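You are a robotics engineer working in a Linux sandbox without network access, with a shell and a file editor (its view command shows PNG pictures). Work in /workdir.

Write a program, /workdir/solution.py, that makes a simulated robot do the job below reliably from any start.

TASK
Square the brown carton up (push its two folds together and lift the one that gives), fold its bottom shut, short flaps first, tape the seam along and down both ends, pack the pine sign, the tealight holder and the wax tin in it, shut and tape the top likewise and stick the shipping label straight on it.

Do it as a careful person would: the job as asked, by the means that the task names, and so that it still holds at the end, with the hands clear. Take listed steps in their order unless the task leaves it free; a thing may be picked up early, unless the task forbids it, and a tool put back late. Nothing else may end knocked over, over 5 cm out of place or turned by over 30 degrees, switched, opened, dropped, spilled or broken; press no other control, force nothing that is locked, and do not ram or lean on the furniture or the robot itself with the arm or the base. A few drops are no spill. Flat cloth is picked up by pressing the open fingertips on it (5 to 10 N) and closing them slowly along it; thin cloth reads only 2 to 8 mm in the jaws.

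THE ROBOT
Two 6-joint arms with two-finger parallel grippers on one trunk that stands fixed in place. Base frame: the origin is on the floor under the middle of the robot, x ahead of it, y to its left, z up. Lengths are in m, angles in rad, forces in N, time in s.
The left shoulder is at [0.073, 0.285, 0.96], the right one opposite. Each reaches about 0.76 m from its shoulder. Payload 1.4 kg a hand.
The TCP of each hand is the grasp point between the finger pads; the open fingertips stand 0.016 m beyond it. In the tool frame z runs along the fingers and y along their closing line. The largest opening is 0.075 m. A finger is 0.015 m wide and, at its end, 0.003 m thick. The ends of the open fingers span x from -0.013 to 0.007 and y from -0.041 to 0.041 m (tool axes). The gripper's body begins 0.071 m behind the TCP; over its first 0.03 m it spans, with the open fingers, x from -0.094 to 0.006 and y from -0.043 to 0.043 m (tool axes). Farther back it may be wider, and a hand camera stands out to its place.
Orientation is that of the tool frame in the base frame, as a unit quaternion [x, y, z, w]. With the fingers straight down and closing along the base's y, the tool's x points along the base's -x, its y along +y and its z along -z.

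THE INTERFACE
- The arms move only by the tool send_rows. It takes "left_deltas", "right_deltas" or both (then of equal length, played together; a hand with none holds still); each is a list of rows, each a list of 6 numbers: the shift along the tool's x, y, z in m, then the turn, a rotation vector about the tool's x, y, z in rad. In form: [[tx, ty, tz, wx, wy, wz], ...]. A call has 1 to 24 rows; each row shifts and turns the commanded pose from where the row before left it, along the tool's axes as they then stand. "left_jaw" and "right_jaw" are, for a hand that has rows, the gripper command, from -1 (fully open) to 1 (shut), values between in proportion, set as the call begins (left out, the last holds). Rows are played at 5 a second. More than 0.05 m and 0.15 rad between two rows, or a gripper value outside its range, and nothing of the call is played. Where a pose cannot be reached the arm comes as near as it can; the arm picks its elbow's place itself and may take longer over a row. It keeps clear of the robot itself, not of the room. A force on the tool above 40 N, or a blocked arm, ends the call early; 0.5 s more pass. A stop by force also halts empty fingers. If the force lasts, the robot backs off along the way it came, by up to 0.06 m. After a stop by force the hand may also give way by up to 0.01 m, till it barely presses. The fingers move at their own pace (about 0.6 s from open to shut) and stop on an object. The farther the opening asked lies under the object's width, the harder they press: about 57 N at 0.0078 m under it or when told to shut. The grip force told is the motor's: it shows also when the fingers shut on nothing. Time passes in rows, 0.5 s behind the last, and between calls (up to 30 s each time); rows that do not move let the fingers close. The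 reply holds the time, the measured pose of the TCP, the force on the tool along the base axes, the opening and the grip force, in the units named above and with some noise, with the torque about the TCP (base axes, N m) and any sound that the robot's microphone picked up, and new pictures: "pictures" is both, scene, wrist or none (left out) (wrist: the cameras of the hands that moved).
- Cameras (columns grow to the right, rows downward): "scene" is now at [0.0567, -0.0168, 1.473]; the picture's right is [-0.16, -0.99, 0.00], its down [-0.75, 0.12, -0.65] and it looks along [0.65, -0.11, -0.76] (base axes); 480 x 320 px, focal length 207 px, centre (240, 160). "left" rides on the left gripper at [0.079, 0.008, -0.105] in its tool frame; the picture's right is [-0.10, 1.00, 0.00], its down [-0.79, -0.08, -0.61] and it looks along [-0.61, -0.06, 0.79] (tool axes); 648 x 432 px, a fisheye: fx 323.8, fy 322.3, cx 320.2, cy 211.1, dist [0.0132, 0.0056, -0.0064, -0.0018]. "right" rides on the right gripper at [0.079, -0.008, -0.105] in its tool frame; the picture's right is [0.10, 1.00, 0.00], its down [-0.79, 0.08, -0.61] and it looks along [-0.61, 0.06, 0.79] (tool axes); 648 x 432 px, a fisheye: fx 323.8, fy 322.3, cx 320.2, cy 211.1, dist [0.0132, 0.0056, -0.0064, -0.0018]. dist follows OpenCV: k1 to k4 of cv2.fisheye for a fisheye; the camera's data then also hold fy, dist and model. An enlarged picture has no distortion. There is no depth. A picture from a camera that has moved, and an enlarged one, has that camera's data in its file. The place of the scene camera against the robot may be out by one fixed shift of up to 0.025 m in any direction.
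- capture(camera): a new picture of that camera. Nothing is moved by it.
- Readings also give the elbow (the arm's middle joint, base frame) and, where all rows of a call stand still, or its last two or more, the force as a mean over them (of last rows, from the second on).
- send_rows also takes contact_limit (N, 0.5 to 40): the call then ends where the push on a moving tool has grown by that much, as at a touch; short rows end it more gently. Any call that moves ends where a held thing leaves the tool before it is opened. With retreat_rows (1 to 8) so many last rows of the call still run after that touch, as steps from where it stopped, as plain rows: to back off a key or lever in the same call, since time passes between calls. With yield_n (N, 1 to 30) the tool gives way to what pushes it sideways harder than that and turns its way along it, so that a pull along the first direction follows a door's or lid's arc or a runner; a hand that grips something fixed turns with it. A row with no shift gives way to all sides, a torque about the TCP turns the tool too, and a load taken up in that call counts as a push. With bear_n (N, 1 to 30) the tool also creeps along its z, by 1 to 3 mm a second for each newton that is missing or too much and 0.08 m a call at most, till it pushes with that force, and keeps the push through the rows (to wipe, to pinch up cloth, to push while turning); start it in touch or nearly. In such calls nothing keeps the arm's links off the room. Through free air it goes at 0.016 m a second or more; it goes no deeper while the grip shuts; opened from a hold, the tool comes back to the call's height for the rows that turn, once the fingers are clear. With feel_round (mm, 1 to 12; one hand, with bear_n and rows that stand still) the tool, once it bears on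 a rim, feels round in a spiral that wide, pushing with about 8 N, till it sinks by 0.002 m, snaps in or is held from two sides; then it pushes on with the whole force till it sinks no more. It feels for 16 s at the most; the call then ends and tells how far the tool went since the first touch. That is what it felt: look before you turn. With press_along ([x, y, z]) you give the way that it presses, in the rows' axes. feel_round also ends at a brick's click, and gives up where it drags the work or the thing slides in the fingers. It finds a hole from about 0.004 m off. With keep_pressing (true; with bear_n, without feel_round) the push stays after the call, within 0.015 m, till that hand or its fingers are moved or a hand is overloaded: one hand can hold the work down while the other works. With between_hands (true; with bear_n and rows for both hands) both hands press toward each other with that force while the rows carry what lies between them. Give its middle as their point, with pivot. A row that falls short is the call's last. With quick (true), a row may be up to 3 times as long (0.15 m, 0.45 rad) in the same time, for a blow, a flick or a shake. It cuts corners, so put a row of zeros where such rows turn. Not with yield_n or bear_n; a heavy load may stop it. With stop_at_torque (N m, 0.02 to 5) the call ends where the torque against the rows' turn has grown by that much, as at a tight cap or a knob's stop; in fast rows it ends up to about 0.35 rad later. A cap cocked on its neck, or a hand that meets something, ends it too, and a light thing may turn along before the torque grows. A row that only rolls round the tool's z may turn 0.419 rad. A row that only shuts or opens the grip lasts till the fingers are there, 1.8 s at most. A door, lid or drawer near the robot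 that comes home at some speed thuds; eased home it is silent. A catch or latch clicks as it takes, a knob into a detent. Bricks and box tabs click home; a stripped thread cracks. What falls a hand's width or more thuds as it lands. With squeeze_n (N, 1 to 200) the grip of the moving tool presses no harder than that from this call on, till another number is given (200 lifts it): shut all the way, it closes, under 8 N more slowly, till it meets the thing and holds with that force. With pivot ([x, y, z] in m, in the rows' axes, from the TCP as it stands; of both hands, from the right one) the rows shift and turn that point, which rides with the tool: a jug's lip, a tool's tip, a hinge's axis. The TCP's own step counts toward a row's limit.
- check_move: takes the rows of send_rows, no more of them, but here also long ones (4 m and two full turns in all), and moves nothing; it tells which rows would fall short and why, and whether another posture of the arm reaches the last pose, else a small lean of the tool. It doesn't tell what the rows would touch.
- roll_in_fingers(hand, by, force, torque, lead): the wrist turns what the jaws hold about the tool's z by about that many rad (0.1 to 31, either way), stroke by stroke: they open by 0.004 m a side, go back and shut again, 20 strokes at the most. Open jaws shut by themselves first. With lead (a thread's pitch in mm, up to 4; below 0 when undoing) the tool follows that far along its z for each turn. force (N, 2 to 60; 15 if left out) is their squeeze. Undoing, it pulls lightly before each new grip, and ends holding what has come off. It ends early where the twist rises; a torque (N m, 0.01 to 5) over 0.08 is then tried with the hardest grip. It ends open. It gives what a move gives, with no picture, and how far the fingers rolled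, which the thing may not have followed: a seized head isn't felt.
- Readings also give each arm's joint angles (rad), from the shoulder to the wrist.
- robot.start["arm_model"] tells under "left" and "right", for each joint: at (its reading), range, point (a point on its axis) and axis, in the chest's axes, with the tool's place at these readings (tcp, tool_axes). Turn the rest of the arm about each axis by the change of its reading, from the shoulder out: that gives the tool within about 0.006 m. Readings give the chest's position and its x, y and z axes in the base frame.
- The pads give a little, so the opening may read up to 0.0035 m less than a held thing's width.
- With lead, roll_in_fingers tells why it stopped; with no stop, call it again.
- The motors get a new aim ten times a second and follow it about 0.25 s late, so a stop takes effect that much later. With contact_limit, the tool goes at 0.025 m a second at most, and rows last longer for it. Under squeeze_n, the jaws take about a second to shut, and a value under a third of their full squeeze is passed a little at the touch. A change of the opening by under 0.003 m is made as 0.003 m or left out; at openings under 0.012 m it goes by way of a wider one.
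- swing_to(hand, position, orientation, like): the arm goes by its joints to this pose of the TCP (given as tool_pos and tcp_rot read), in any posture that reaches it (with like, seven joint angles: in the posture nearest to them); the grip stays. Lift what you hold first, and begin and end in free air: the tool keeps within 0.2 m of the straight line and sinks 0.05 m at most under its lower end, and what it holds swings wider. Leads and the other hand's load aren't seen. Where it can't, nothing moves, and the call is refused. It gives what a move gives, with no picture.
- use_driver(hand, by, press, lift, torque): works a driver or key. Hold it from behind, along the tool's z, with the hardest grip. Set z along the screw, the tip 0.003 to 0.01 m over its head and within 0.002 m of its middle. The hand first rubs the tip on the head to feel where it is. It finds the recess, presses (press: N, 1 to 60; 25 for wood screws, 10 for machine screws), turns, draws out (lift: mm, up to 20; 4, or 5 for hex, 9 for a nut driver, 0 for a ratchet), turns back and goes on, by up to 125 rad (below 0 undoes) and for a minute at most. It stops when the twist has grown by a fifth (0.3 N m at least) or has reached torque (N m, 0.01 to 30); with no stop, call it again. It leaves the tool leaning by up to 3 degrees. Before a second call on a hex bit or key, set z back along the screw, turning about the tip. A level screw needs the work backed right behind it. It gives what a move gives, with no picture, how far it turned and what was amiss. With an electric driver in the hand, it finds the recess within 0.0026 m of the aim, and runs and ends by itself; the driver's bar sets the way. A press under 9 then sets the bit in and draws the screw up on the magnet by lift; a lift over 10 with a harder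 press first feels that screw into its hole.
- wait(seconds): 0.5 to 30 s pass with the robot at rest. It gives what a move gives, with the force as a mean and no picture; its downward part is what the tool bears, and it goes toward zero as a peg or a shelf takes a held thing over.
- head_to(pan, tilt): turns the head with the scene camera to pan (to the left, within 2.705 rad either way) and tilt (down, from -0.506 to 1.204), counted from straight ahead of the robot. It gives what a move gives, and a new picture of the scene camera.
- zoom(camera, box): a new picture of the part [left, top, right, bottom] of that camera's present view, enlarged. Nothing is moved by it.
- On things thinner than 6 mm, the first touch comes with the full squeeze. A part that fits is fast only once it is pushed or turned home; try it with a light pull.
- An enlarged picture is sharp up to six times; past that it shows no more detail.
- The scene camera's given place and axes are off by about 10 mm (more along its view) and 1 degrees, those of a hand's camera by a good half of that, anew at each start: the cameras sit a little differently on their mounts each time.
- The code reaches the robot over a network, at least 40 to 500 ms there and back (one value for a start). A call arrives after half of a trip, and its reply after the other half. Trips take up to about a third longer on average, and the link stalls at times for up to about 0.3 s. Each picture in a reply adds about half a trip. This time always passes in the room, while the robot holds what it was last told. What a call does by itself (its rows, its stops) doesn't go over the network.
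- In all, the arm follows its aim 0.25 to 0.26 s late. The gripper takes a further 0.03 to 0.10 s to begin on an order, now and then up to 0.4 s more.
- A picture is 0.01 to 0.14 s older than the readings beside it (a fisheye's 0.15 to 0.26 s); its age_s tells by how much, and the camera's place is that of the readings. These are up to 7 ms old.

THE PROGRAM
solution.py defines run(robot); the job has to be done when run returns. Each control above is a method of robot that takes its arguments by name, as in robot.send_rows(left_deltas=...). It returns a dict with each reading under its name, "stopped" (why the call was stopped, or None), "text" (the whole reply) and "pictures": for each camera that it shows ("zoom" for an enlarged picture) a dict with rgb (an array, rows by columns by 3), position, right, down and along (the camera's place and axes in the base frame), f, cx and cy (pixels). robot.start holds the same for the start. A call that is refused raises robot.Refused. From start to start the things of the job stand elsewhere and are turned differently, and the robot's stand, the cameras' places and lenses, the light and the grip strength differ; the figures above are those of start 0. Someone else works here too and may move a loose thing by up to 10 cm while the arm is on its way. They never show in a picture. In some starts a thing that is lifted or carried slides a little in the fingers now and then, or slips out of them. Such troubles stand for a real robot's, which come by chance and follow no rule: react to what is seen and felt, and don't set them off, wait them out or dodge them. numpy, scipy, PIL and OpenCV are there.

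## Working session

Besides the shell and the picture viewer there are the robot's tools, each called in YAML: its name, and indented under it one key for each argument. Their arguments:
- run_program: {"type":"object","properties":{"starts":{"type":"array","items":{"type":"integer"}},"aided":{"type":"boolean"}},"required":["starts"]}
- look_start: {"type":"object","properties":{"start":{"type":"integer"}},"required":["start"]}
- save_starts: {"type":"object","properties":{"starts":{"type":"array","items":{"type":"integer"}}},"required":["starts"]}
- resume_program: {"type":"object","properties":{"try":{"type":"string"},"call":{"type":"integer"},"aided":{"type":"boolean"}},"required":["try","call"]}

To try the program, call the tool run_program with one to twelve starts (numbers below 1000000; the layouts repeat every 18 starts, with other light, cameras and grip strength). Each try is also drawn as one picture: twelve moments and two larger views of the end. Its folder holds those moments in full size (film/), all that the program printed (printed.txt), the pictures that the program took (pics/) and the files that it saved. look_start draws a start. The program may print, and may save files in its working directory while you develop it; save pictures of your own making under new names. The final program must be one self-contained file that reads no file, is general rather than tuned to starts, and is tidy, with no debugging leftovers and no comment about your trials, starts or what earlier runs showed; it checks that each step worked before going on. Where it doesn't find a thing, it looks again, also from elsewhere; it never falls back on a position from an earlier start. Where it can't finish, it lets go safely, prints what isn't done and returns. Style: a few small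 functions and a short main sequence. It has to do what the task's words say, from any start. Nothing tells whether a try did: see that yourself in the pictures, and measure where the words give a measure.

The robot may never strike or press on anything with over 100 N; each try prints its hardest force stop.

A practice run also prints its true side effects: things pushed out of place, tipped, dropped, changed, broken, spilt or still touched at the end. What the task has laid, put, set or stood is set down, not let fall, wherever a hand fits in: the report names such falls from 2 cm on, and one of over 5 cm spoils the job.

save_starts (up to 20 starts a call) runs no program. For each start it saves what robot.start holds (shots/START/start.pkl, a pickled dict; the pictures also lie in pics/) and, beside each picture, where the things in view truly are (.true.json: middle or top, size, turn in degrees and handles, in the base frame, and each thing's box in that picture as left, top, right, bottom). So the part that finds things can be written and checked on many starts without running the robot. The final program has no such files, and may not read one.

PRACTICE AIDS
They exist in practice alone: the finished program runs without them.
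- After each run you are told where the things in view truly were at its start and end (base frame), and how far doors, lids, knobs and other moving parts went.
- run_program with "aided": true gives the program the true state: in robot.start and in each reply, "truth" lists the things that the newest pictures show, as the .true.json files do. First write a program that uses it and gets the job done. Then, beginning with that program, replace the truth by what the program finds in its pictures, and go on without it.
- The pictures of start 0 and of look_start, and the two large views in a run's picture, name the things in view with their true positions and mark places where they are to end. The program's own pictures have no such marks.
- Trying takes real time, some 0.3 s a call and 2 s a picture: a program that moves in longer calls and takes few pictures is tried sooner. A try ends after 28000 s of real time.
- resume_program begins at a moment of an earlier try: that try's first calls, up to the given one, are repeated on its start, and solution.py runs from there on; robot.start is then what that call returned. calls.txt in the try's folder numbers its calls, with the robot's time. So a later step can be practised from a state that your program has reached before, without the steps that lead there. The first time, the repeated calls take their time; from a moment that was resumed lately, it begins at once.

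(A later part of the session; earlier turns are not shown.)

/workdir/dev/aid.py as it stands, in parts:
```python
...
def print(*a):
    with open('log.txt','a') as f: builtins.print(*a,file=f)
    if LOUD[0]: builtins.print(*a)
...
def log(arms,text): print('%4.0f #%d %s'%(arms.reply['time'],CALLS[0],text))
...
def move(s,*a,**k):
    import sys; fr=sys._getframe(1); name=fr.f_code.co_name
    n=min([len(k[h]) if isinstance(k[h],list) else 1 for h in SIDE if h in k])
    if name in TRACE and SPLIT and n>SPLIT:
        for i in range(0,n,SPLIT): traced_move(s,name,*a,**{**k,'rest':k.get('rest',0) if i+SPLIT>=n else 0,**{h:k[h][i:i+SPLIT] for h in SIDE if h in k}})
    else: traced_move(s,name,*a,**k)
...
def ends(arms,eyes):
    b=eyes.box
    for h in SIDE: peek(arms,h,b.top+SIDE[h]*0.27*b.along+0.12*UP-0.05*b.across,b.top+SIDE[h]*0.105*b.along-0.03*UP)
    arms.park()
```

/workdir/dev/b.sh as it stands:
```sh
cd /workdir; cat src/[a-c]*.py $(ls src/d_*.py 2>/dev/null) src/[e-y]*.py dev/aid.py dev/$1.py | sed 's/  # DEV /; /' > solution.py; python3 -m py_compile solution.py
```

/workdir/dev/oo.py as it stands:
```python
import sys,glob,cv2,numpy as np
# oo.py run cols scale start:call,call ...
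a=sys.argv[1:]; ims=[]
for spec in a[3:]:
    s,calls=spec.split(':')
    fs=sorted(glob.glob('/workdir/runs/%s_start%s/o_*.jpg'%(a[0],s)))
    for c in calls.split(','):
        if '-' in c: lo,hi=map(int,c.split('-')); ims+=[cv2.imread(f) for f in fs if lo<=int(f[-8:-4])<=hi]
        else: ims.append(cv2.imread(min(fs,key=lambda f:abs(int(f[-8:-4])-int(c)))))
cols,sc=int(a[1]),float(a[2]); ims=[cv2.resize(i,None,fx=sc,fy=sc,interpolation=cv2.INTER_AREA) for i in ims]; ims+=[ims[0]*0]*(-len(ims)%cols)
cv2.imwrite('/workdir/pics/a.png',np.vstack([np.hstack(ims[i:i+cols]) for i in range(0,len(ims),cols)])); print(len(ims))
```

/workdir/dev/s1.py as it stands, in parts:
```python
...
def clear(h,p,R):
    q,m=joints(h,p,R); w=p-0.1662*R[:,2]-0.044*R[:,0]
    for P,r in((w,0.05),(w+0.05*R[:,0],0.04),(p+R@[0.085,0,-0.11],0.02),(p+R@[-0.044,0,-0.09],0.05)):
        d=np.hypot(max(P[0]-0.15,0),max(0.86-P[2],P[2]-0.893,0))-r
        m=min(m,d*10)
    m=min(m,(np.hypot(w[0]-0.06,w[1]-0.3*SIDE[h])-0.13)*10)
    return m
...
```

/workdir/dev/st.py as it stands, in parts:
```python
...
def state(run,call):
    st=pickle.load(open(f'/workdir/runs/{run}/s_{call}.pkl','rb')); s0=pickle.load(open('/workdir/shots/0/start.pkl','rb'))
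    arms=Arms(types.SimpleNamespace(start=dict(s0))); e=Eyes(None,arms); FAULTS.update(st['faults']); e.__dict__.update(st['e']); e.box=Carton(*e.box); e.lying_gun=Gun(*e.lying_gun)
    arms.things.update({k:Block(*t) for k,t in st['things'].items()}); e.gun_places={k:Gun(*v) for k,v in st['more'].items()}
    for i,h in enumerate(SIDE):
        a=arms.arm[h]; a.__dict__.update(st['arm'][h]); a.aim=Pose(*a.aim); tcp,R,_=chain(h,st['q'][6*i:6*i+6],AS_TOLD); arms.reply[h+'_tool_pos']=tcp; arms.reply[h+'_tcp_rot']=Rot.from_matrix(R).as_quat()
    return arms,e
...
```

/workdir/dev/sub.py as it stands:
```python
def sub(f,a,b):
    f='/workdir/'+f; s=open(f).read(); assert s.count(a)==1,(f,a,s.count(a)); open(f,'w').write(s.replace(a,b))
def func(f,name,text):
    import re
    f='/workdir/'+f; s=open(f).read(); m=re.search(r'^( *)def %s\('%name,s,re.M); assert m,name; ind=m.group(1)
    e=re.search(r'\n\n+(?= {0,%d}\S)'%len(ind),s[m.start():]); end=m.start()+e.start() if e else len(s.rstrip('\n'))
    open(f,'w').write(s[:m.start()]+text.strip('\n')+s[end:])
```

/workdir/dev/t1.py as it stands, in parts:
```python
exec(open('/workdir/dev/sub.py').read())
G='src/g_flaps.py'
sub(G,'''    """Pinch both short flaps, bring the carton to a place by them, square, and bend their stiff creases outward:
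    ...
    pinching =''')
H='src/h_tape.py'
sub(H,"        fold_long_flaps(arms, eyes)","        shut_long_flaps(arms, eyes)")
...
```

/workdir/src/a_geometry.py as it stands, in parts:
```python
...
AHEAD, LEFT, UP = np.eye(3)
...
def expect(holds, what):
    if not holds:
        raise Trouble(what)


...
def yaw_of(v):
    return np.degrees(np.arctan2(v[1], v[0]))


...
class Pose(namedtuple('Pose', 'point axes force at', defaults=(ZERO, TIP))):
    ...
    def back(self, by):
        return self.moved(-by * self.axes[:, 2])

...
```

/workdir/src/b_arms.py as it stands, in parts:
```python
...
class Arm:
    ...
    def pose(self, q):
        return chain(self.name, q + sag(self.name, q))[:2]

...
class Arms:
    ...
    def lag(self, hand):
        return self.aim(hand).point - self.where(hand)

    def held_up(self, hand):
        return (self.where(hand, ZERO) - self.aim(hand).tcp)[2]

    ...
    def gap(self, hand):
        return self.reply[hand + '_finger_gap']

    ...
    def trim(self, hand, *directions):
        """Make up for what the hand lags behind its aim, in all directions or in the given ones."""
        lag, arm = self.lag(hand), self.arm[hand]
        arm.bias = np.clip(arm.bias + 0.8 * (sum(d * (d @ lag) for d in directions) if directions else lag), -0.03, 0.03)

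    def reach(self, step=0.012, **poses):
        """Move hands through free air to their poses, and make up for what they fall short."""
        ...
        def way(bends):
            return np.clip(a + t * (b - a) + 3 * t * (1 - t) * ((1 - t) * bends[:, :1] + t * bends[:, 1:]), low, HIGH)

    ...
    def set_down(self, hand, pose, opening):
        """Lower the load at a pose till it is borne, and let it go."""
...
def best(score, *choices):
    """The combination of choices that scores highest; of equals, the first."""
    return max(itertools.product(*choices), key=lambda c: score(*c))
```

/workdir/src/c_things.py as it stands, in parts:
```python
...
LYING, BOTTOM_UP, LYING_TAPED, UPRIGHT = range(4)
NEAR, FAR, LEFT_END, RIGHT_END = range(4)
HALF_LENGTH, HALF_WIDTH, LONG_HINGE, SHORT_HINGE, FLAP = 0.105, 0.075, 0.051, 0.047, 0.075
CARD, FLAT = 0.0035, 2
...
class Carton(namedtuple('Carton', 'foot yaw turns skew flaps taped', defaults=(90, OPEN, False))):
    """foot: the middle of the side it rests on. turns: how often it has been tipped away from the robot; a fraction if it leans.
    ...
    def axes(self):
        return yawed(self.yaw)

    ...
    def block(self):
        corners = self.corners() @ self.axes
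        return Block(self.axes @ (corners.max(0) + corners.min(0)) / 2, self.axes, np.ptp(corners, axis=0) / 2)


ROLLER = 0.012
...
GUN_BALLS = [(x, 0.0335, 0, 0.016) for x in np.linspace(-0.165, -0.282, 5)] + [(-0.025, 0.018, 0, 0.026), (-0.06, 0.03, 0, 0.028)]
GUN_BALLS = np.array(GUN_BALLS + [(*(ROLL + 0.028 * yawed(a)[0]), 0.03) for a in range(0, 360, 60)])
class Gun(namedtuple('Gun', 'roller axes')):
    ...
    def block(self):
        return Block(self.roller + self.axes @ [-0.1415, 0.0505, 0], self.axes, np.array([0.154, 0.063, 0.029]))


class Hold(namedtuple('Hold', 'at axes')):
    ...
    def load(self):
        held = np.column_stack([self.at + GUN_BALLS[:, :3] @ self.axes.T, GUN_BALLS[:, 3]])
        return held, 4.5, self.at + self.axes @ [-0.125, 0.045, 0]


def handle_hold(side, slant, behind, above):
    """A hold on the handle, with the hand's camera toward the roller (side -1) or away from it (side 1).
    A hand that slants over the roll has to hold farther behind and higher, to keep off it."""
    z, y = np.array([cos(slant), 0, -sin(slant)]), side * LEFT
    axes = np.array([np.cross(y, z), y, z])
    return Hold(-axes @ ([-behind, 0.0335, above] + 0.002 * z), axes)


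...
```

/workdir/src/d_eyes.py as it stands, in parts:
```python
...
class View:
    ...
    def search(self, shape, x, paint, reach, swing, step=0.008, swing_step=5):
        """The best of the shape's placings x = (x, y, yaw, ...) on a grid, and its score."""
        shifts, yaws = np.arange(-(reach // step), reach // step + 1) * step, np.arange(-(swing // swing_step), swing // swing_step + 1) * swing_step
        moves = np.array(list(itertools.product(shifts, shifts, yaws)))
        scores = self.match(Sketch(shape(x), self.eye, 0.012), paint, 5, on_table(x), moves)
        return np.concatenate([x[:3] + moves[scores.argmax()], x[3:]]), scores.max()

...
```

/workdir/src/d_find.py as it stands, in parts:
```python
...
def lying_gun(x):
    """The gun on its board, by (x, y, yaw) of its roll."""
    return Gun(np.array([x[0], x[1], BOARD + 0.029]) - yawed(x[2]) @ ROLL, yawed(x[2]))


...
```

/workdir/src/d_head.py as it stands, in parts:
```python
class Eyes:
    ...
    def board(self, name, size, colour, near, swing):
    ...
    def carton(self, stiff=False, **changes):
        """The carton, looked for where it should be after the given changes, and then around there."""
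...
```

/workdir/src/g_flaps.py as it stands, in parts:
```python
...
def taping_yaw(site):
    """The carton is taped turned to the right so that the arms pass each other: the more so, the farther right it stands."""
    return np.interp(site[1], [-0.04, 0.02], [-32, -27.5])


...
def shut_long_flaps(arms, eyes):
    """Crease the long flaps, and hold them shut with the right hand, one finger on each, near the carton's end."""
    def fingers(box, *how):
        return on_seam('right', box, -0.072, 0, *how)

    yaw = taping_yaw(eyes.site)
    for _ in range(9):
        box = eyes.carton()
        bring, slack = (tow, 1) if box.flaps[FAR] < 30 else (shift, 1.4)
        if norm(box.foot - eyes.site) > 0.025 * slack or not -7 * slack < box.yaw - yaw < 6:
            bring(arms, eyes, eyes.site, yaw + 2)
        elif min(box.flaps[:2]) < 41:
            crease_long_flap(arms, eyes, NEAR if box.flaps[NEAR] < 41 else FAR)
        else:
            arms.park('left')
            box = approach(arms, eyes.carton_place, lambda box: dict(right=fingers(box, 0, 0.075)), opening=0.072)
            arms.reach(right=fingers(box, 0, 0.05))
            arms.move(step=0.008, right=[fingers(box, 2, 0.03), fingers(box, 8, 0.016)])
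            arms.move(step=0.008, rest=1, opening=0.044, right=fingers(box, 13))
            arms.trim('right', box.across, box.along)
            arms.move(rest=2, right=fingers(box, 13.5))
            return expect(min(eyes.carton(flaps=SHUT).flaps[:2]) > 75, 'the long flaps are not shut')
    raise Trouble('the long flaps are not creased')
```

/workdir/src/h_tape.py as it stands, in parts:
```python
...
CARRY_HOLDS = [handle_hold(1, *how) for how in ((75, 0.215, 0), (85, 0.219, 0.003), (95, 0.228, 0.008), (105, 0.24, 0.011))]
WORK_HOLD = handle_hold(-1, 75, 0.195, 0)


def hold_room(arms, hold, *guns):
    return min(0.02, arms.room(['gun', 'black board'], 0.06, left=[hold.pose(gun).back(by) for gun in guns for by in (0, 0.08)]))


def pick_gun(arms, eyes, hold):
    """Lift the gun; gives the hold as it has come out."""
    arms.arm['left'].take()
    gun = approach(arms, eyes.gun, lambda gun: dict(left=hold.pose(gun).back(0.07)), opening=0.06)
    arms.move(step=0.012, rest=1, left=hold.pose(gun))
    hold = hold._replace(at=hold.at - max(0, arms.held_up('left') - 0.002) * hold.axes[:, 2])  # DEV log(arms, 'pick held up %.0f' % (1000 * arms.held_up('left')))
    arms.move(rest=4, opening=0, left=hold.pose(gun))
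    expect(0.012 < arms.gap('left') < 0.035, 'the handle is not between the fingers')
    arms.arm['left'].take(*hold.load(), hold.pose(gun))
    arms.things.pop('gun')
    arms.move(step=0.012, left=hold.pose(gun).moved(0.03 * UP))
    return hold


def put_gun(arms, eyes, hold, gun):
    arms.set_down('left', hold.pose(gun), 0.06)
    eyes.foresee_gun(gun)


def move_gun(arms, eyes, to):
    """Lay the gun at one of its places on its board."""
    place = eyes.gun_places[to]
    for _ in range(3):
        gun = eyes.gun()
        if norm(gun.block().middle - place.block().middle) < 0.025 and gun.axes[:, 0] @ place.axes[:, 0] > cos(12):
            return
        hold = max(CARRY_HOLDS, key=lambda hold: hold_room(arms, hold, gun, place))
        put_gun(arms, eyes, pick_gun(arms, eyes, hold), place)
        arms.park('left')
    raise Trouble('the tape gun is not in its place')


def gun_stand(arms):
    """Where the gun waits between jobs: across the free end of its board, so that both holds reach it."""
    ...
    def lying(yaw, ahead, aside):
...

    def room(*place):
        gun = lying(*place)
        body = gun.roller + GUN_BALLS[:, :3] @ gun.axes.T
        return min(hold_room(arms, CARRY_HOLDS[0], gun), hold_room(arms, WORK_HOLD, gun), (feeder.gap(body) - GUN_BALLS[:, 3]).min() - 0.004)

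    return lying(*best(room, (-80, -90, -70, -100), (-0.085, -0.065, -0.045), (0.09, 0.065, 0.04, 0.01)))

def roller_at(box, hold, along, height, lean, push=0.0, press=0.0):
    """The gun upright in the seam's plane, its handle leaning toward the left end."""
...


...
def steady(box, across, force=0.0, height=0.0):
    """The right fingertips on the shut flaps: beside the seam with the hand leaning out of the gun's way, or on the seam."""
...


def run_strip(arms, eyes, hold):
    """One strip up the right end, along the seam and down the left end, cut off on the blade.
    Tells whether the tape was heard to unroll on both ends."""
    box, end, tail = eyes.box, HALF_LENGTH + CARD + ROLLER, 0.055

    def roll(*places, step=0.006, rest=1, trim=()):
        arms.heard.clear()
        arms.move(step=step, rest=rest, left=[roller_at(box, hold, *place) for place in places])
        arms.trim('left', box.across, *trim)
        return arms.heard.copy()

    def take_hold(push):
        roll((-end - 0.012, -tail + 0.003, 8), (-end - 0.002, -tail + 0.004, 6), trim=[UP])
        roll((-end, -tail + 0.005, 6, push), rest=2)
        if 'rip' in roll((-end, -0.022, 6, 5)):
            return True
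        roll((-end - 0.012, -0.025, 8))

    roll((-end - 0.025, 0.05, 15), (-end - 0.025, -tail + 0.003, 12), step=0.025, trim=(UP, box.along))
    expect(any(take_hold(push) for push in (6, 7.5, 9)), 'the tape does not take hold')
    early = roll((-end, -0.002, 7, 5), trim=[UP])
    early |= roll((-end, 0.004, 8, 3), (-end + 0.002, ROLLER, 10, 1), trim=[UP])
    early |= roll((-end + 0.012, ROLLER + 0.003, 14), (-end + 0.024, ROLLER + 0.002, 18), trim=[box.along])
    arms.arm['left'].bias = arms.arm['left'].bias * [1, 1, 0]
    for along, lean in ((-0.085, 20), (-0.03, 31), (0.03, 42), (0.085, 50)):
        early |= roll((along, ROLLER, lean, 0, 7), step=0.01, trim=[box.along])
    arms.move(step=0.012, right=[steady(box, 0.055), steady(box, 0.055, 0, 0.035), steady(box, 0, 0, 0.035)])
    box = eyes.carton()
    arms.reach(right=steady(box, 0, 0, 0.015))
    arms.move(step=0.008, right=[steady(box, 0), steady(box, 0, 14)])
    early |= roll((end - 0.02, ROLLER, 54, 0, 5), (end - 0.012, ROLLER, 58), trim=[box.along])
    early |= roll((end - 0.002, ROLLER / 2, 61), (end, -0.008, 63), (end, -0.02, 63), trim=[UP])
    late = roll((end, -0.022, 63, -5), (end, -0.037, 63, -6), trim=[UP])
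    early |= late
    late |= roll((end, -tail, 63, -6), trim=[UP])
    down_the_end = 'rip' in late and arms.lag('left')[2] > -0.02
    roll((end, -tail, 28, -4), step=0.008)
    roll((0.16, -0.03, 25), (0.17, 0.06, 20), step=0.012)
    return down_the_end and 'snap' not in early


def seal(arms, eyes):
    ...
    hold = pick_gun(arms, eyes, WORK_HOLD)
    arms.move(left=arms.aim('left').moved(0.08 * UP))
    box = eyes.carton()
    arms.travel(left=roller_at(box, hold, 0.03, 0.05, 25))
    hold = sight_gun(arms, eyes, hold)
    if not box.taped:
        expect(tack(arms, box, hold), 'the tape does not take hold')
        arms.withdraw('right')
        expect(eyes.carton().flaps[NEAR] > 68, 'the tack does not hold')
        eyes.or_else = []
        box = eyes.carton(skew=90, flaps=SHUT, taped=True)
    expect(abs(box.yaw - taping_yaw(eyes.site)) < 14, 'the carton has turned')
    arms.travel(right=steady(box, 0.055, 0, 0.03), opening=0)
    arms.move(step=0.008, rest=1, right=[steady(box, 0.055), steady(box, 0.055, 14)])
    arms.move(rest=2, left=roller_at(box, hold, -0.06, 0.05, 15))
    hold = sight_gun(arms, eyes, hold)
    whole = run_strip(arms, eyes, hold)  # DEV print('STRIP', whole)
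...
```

```bash
cd /workdir && grep -A26 "#534 > run_strip" runs/200_start127/log.txt | cut -c1-150; grep -A26 "#511 > run_strip" runs/194_start122/log.txt | cut -c1-150;  python3 dev/oo.py 200 3 1.0 127:556-585
```

```text
1098 #534 > run_strip
     #537 heard: rip
     #538 heard: snap, rip
     #539 heard: rip
     #542 heard: rip
     #543 heard: rip
     #544 heard: rip
     #545 heard: rip, rip
     #552 heard: rip
     #553 heard: rip, snap, rip
     #554 heard: rip, snap
STRIP True
1154 #559 down 22 held up 0 F(0 1 1)
1156 #560 down 11 held up -0 F(0 0 0)
1157 #561 down 2 held up 6 F(-2 0 7)
1158 #562 down -7 held up 14 F(-4 1 14)
1190 #574 STEP 14 putting the tape gun back
1190 #575 > pick_gun
1202 #580 pick held up 0
1212 #584 down 22 held up 3 F(1 -2 0)
1213 #585 down 11 held up 3 F(1 -1 0)
1214 #586 down 2 held up 2 F(0 0 0)
1216 #587 down -7 held up 5 F(-1 0 5)
1225 #592 STEP 15 laying the label on
label [ 0.506  0.406 -0.253]
1225 #595 > shift
{'left': (44, 70, -90), 'right': (44, 85, 90)} [0.012, 0.012]
 991 #511 > run_strip
     #514 heard: rip, snap, rip
     #515 heard: snap, rip
     #516 heard: rip
     #519 heard: rip
     #520 heard: rip
     #521 heard: rip
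     #522 heard: rip, rip
1016 #524 BOX 3 (0.360 -0.008) y-26 a90[90 90 90 90] TRUE 3 (0.359 -0.013) y-26 a92[90 90 93 96]
     #529 heard: rip
     #530 heard: rip, snap, rip
     #531 heard: snap, rip, snap
STRIP True
1076 #548 STEP 14 putting the tape gun back
1076 #549 > pick_gun
Trouble putting the tape gun back: the arm was stopped: stopped in row 1 (left hand): the force on the tool passed its limit at 40 N (the readings are
#555 T move_gun>pick_gun>grip>play>play: the arm was stopped: stopped in row 1 (left hand): the force on the tool passed its limit at 40 N (the readin
1088 #556 > let_go
1102 #568 > pick_gun
Trouble putting the tape gun back: the arm was stopped: stopped in row 1 (left hand): the force on the tool passed its limit at 40 N (the readings are
#574 T move_gun>pick_gun>grip>play>play: the arm was stopped: stopped in row 1 (left hand): the force on the tool passed its limit at 40 N (the readin
FAILED step 14 #575
6
```

View /workdir/pics/a.png

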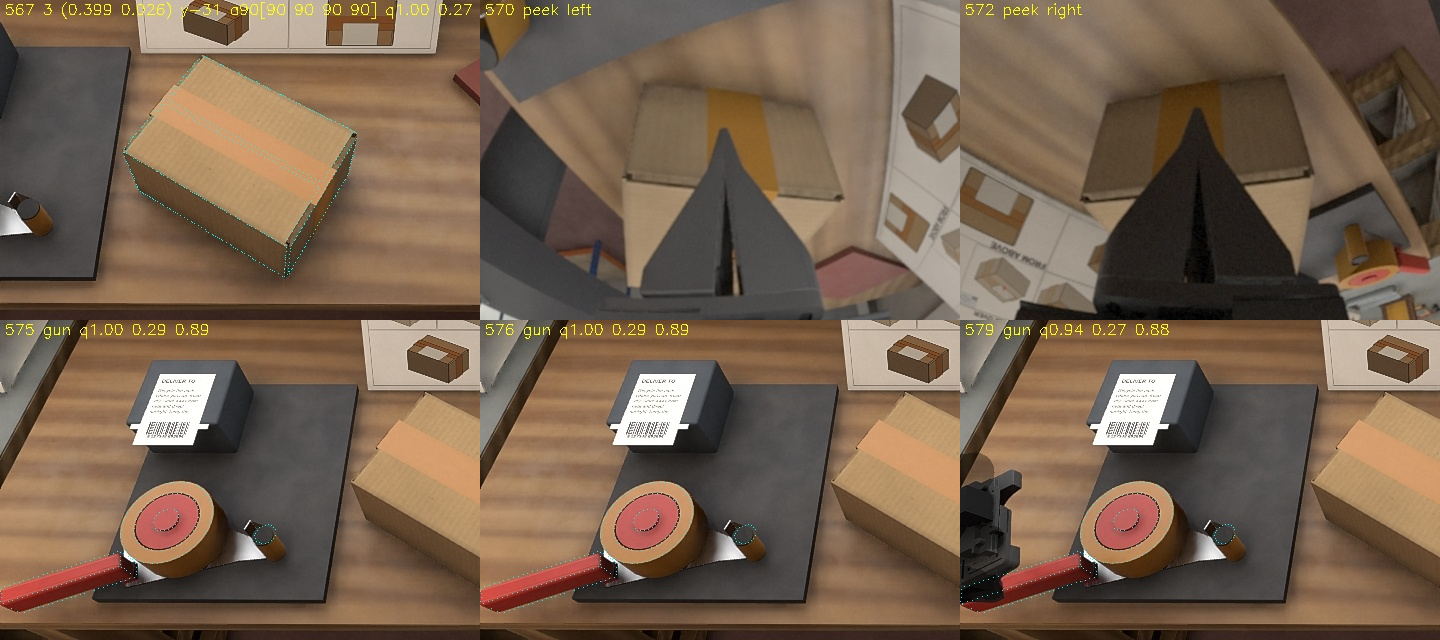

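```bash
cd /workdir && cp -r src src_bak203 && cat > /tmp/e1.py <<'EOF'
exec(open('/workdir/dev/sub.py').read())
F='src/h_tape.py'
func(F,'hold_room','''def hold_room(arms, hold, *guns):
    return min(0.03, arms.room(['gun', 'black board'], GUN_JAWS, left=[hold.pose(gun).back(by) for gun in guns for by in (0, 0.08)]))
''')
sub(F,"WORK_HOLD = handle_hold(-1, 75, 0.195, 0)\n","WORK_HOLD = handle_hold(-1, 75, 0.195, 0)\nGUN_JAWS = 0.052\n")
sub(F,"dict(left=hold.pose(gun).back(0.07)), opening=0.06)","dict(left=hold.pose(gun).back(0.07)), opening=GUN_JAWS)")
sub(F,"""    hold = hold._replace(at=hold.at - max(0""","""    expect(arms.held_up('left') < 0.016, 'the fingers do not get down round the handle')
    hold = hold._replace(at=hold.at - max(0""")
sub(F,"arms.set_down('left', hold.pose(gun), 0.06)","arms.set_down('left', hold.pose(gun), GUN_JAWS)")
func(F,'tack','''def roll(arms, box, hold, *places, step=0.006, rest=1, trim=()):
    """Lead the roller through places and keep it over the seam. Gives the words for what was heard."""
    arms.heard.clear()
    arms.move(step=step, rest=rest, left=[roller_at(box, hold, *place) for place in places])
    arms.trim('left', box.across, *trim)
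    return arms.heard.copy()


def tack(arms, box, hold):
    """A short strip across the middle of the seam keeps the flaps shut while the right hand makes way.
    Tells whether the tape was heard to take hold and to unroll."""
    go, low = functools.partial(roll, arms, box, hold), ROLLER - 0.004
    go((0.005, 0.028, 33), step=0.012, rest=2, trim=(UP, box.along))
    press = next((press for press in (7, 10, 13) if 'rip' in go((0.005, low, 33), (0.005, low, 33, 0, press), step=0.005)), 0)
    heard = go((0.04, low, 29, 0, press), step=0.01, trim=[box.along]) | go((0.08, low, 25, 0, press), step=0.01)
    go((0.08, ROLLER, 25), (0.08, 0.08, 25), (0.095, 0.12, 25), step=0.012, rest=0)
    return press and 'rip' in heard
''')
func(F,'run_strip','''def run_strip(arms, eyes, hold):
    """One strip up the right end, along the seam and down the left end, cut off on the blade.
    Tells whether the tape was heard to unroll on both ends."""
    box, end, tail = eyes.box, HALF_LENGTH + CARD + ROLLER, 0.055

    def go(*places, **how):
        return roll(arms, box, hold, *places, **how)

    def take_hold(push):
        heard = go((-end - 0.012, -tail + 0.003, 8), (-end - 0.002, -tail + 0.004, 6), trim=[UP])
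        heard |= go((-end, -tail + 0.005, 6, push), rest=2)
        if 'rip' in heard | go((-end, -0.022, 6, 5)):
            return True
        go((-end - 0.012, -0.025, 8))

    go((-end - 0.025, 0.04, 25), (-end - 0.025, -tail + 0.003, 12), step=0.025, trim=(UP, box.along))
    expect(any(take_hold(push) for push in (6, 7.5, 9)), 'the tape does not take hold')
    early = go((-end, -0.002, 7, 5), trim=[UP])
    early |= go((-end, 0.004, 8, 3), (-end + 0.002, ROLLER, 10, 1), trim=[UP])
    up_the_end = 'rip' in early
    early |= go((-end + 0.012, ROLLER + 0.003, 14), (-end + 0.024, ROLLER + 0.002, 18), trim=[box.along])
    arms.arm['left'].bias = arms.arm['left'].bias * [1, 1, 0]
    for along, lean in ((-0.085, 20), (-0.03, 31), (0.03, 42), (0.085, 50)):
        early |= go((along, ROLLER, lean, 0, 7), step=0.01, trim=[box.along])
    arms.move(step=0.012, right=[steady(box, 0.055), steady(box, 0.055, 0, 0.035), steady(box, 0, 0, 0.035)])
    box = eyes.carton()
    arms.reach(right=steady(box, 0, 0, 0.015))
    arms.move(step=0.008, right=[steady(box, 0), steady(box, 0, 14)])
    early |= go((end - 0.02, ROLLER, 54, 0, 5), (end - 0.012, ROLLER, 58), trim=[box.along])
    early |= go((end - 0.002, ROLLER / 2, 61), (end, -0.008, 63), (end, -0.02, 63), trim=[UP])
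    late = go((end, -0.022, 63, -5), (end, -0.037, 63, -6), trim=[UP])
    early |= late
    late |= go((end, -tail, 63, -6), trim=[UP])
    down_the_end = 'rip' in late and arms.lag('left')[2] > -0.02
    go((end, -tail, 28, -4), step=0.008)
    go((0.16, -0.03, 25), (0.17, 0.06, 20), step=0.012)
    return up_the_end and down_the_end and 'snap' not in early
''')
sub(F,"eyes.carton().flaps[NEAR] > 68","eyes.carton().flaps[NEAR] > 78")
G='src/g_flaps.py'
sub(G,"[-0.04, 0.02], [-32, -27.5]","[-0.04, -0.02, 0.02], [-34, -30.5, -27.5]")
sub(G,"-7 * slack < box.yaw - yaw < 6:\n            bring(arms, eyes, eyes.site, yaw + 2)","-7 * slack < box.yaw - yaw < 5:\n            bring(arms, eyes, eyes.site, yaw + 2 * (box.turns == BOTTOM_UP))")
EOF
python3 /tmp/e1.py; head -20 src/a_geometry.py; cat > /tmp/t3.py <<'EOF'
import glob,re,collections
C=collections.Counter(); A=[]
for run in sorted(glob.glob('runs/200_start*')+glob.glob('runs/194_start*')+glob.glob('runs/188_start*')):
    L=open(run+'/log.txt').read()
    for m in re.finditer(r'#(\d+) > run_strip\n((?:.*\n){0,30})',L):
        c=int(m[1]); ev=[(int(a)-c,b) for a,b in re.findall(r'#(\d+) heard: (.*)',m[2])]
        C[tuple(a for a,b in ev if a<8)]+=1
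    for m in re.finditer(r'#(\d+) > tack\n((?:.*\n){0,8})',L):
        b=re.search(r'BOX.*?\[ ?(\d+)',m[2]); A.append(int(b[1]) if b else None)
print(C); print(sorted(a for a in A if a), A.count(None))
EOF
python3 /tmp/t3.py
```

```text
"""Square up a flat carton, close and tape its bottom, pack it, close and tape its top, and label it."""
import contextlib
import functools
import itertools
import re
from collections import namedtuple

import cv2
import numpy as np
from scipy.optimize import least_squares
from scipy.spatial.transform import Rotation as Rot

# ---------------------------------------------------------------- geometry

AHEAD, LEFT, UP = np.eye(3)
ZERO = np.zeros(3)
SIDE = {'left': 1.0, 'right': -1.0}
OTHER = {'left': 'right', 'right': 'left'}
TABLE = 0.74
BOARD = TABLE + 0.015
Counter({(3, 4, 5): 44, (3, 4, 5, 6): 11, (): 3, (3,): 2, (3, 4): 1, (3, 4, 6): 1})
[53, 56, 72, 86, 86, 86, 86, 86, 86, 86, 86, 86, 86, 86, 86, 87, 87, 87, 87, 87, 87, 87, 87, 87, 87, 87, 87, 87, 87, 87, 87, 87, 87, 87, 87, 87, 87, 87, 87, 87, 87, 87, 87, 87, 87, 88, 88, 88, 88, 88, 88, 88, 88, 88, 88, 89, 89, 90, 90, 90, 90, 90, 90, 90] 1
```

```bash
cd /workdir && cat > /tmp/e2.py <<'EOF'
exec(open('/workdir/dev/sub.py').read())
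F='src/h_tape.py'
func(F,'hold_room','''def hold_room(arms, hold, *guns):
    return arms.room(['gun', 'black board'], GUN_JAWS, left=[hold.pose(gun).back(by) for gun in guns for by in (0, 0.08)])
''')
sub(F,"key=lambda hold: hold_room(arms, hold, gun, place))","key=lambda hold: min(0.02, hold_room(arms, hold, gun, place)))")
sub(F,"""        return min(hold_room(arms, CARRY_HOLDS[0], gun), hold_room(arms, WORK_HOLD, gun), (feeder.gap(body) - GUN_BALLS[:, 3]).min() - 0.004)

    return lying(*best(room, (-80, -90, -70, -100), (-0.085, -0.065, -0.045), (0.09, 0.065, 0.04, 0.01)))""",
"""        beside_feeder = (feeder.gap(body) - GUN_BALLS[:, 3]).min()
        return min(0.028, hold_room(arms, CARRY_HOLDS[0], gun) + 0.008, hold_room(arms, WORK_HOLD, gun), beside_feeder + 0.005)

    return lying(*best(room, (-80, -75, -85, -70, -90, -60), np.arange(-0.085, -0.04, 0.01), (0.09, 0.065, 0.04, 0.025, 0.01, -0.01)))""")
EOF
python3 /tmp/e2.py; cat > /tmp/t4.py <<'EOF'
exec(open('/workdir/dev/st.py').read())
import time
seen=pickle.load(open('/tmp/seen.pkl','rb'))
for lay in sorted(seen):
    run,c=seen[lay]; run=run.split('/')[-1]; arms,e=state(run,c); t=time.time(); g=gun_stand(arms); t=time.time()-t; board,feeder=arms.things['black board'],arms.things['feeder']
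    old=e.gun_places['stand']; out=[]
    for gun in (old,g):
        body=gun.roller+GUN_BALLS[:,:3]@gun.axes.T; loc=(gun.block().middle-board.middle)@board.axes
        box=Carton(e.site,taping_yaw(e.site),UPRIGHT).block(); 
        out.append('yaw %.0f %s work %.0f carry %s feed %.0f cart %.0f hub %s'%(yaw_of(gun.axes[:,0]),np.round(1000*loc[:2]).astype(int),1000*hold_room(arms,WORK_HOLD,gun),[int(1000*hold_room(arms,h,gun,e.gun_places['home'])) for h in CARRY_HOLDS],1000*(feeder.gap(body)-GUN_BALLS[:,3]).min(),1000*(box.gap(body)-GUN_BALLS[:,3]).min(),np.round(1000*((gun.hub-board.middle)@board.axes)[:2]).astype(int)))
    print(lay,'%.1fs'%t,out[0],'|',out[1])
print(board.half)
EOF
python3 /tmp/t4.py
```

```text
0 0.2s yaw -80 [-98 121] work 48 carry [29, 46, 4, -50] feed 43 cart 141 hub [-85  90] | yaw -80 [-98 121] work 48 carry [29, 46, 4, -50] feed 43 cart 141 hub [-85  90]
1 0.2s yaw -70 [-104   68] work 48 carry [21, 46, 56, 51] feed 41 cart 94 hub [-85  40] | yaw -80 [-89  20] work 48 carry [22, 47, 56, 51] feed 38 cart 51 hub [-75 -10]
2 0.2s yaw -80 [-99  95] work 48 carry [20, 40, 54, 23] feed 43 cart 113 hub [-85  65] | yaw -80 [-99  95] work 48 carry [20, 40, 54, 23] feed 43 cart 113 hub [-85  65]
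3 0.2s yaw -70 [-105   37] work 42 carry [19, 36, 26, -21] feed 41 cart 161 hub [-85  10] | yaw -70 [-105   17] work 48 carry [25, 43, 26, -21] feed 46 cart 141 hub [-85 -10]
4 0.2s yaw -80 [-102   94] work 48 carry [29, 48, 56, 14] feed 42 cart 112 hub [-85  65] | yaw -80 [-102   94] work 48 carry [29, 48, 56, 14] feed 42 cart 112 hub [-85  65]
5 0.2s yaw -80 [-76  42] work 48 carry [22, 40, 41, 19] feed 25 cart 109 hub [-65  10] | yaw -80 [-96  22] work 48 carry [27, 46, 55, 19] feed 46 cart 82 hub [-85 -10]
6 0.2s yaw -80 [-97  41] work 48 carry [26, 43, 26, -42] feed 44 cart 138 hub [-85  10] | yaw -80 [-97  56] work 48 carry [21, 37, 26, -42] feed 43 cart 151 hub [-85  25]
7 0.2s yaw -80 [-101   95] work 48 carry [25, 46, 56, 42] feed 42 cart 112 hub [-85  65] | yaw -80 [-101   95] work 48 carry [25, 46, 56, 42] feed 42 cart 112 hub [-85  65]
8 0.2s yaw -70 [-84  37] work 48 carry [11, 33, 48, 52] feed 22 cart 137 hub [-65  10] | yaw -60 [-109   49] work 48 carry [24, 47, 48, 49] feed 41 cart 152 hub [-85  25]
9 0.2s yaw -80 [-99  41] work 48 carry [32, 53, 57, 42] feed 44 cart 70 hub [-85  10] | yaw -80 [-99  56] work 48 carry [25, 46, 57, 42] feed 43 cart 84 hub [-85  25]
10 0.2s yaw -70 [-66  37] work 48 carry [-16, 0, 11, 16] feed 2 cart 214 hub [-45  10] | yaw -60 [-80  13] work 48 carry [12, 32, 45, 52] feed 16 cart 195 hub [-55 -10]
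11 0.2s yaw -80 [-77  42] work 48 carry [24, 43, 42, 37] feed 25 cart 80 hub [-65  10] | yaw -80 [-97  22] work 48 carry [29, 50, 56, 37] feed 46 cart 56 hub [-85 -10]
12 0.2s yaw -80 [-104   38] work 48 carry [23, 43, 56, 42] feed 42 cart 77 hub [-85  10] | yaw -80 [-104   38] work 48 carry [23, 43, 56, 42] feed 42 cart 77 hub [-85  10]
13 0.2s yaw -80 [-100   95] work 48 carry [26, 43, 44, -22] feed 42 cart 124 hub [-85  65] | yaw -80 [-100   95] work 48 carry [26, 43, 44, -22] feed 42 cart 124 hub [-85  65]
14 0.2s yaw -70 [-85  67] work 8 carry [-31, -25, -14, 0] feed 21 cart 92 hub [-65  40] | yaw -80 [-70  40] work 28 carry [-31, -25, -14, 0] feed 14 cart 71 hub [-55  10]
15 0.2s yaw -70 [-84  93] work 14 carry [-12, 1, 12, 18] feed 22 cart 109 hub [-65  65] | yaw -85 [-76  22] work 22 carry [-12, 1, 12, 26] feed 26 cart 60 hub [-65 -10]
16 0.2s yaw -70 [-62  39] work 48 carry [1, 25, 35, 33] feed 3 cart 94 hub [-45  10] | yaw -60 [-86  51] work 33 carry [15, 30, 30, 30] feed 21 cart 106 hub [-65  25]
17 0.2s yaw -80 [-80  40] work 48 carry [22, 35, 46, 48] feed 24 cart 78 hub [-65  10] | yaw -80 [-100   20] work 29 carry [22, 35, 39, 39] feed 48 cart 78 hub [-85 -10]
[0.165 0.14  0.007]
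```

```bash
cd /workdir && cat > /tmp/e2.py <<'EOF'
exec(open('/workdir/dev/sub.py').read())
F='src/h_tape.py'
func(F,'gun_stand','''def gun_stand(arms):
    """Where the gun waits between jobs: across the free end of its board, so that both holds reach it."""
    board, feeder = arms.things['black board'], arms.things['feeder']

    def lying(yaw, ahead, aside):
        return lying_gun([*(board.middle + board.axes @ [ahead, aside, 0])[:2], yaw])

    def merit(yaw, ahead, aside):
        gun = lying(yaw, ahead, aside)
        beside_feeder = (feeder.gap(gun.roller + GUN_BALLS[:, :3] @ gun.axes.T) - GUN_BALLS[:, 3]).min()
        room = min(0.028, hold_room(arms, CARRY_HOLDS[0], gun) + 0.008, hold_room(arms, WORK_HOLD, gun), beside_feeder + 0.005)
        return room + 0.02 * aside - 0.00005 * abs(yaw + 80)

    return lying(*best(merit, (-90, -85, -80, -75, -70, -60), np.arange(-0.085, -0.04, 0.01), (0.09, 0.065, 0.04, 0.025, 0.01, -0.01)))
''')
EOF
python3 /tmp/e2.py; python3 /tmp/t4.py | cut -d'|' -f2; sh dev/b.sh m1; cat dev/m1.py
```

```text
 yaw -80 [-98 121] work 48 carry [29, 46, 4, -50] feed 43 cart 141 hub [-85  90]
 yaw -60 [-109  114] work 48 carry [28, 52, 56, 51] feed 41 cart 141 hub [-85  90]
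 yaw -75 [-102  119] work 48 carry [23, 44, 56, 23] feed 42 cart 137 hub [-85  90]
 yaw -60 [-110  113] work 28 carry [24, 40, 26, -21] feed 41 cart 243 hub [-85  90]
 yaw -80 [-92 119] work 48 carry [22, 40, 52, 14] feed 32 cart 136 hub [-75  90]
 yaw -70 [-102   94] work 48 carry [24, 43, 55, 19] feed 42 cart 152 hub [-85  65]
 yaw -70 [-103  119] work 46 carry [28, 44, 26, -42] feed 42 cart 211 hub [-85  90]
 yaw -75 [-103  118] work 48 carry [28, 50, 56, 42] feed 42 cart 134 hub [-85  90]
 yaw -60 [-99  64] work 48 carry [23, 46, 56, 52] feed 31 cart 166 hub [-75  40]
 yaw -70 [-104  118] work 48 carry [25, 46, 57, 42] feed 41 cart 147 hub [-85  90]
 yaw -60 [-80  13] work 48 carry [12, 32, 45, 52] feed 16 cart 195 hub [-55 -10]
 yaw -70 [-102   94] work 48 carry [23, 44, 56, 37] feed 42 cart 128 hub [-85  65]
 yaw -70 [-109  114] work 48 carry [24, 43, 55, 42] feed 41 cart 158 hub [-85  90]
 yaw -80 [-90 120] work 48 carry [20, 36, 44, -22] feed 32 cart 150 hub [-75  90]
 yaw -80 [-70  40] work 28 carry [-31, -25, -14, 0] feed 14 cart 71 hub [-55  10]
 yaw -85 [-76  22] work 22 carry [-12, 1, 12, 26] feed 26 cart 60 hub [-65 -10]
 yaw -60 [-86  51] work 33 carry [15, 30, 30, 30] feed 21 cart 106 hub [-65  25]
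 yaw -70 [-95  92] work 45 carry [21, 35, 43, 43] feed 31 cart 121 hub [-75  65]
[0.165 0.14  0.007]
TRACE=set(); SHOW='zoom'; TRIES=2
def main(arms,eyes):
    steps(arms,eyes)
```

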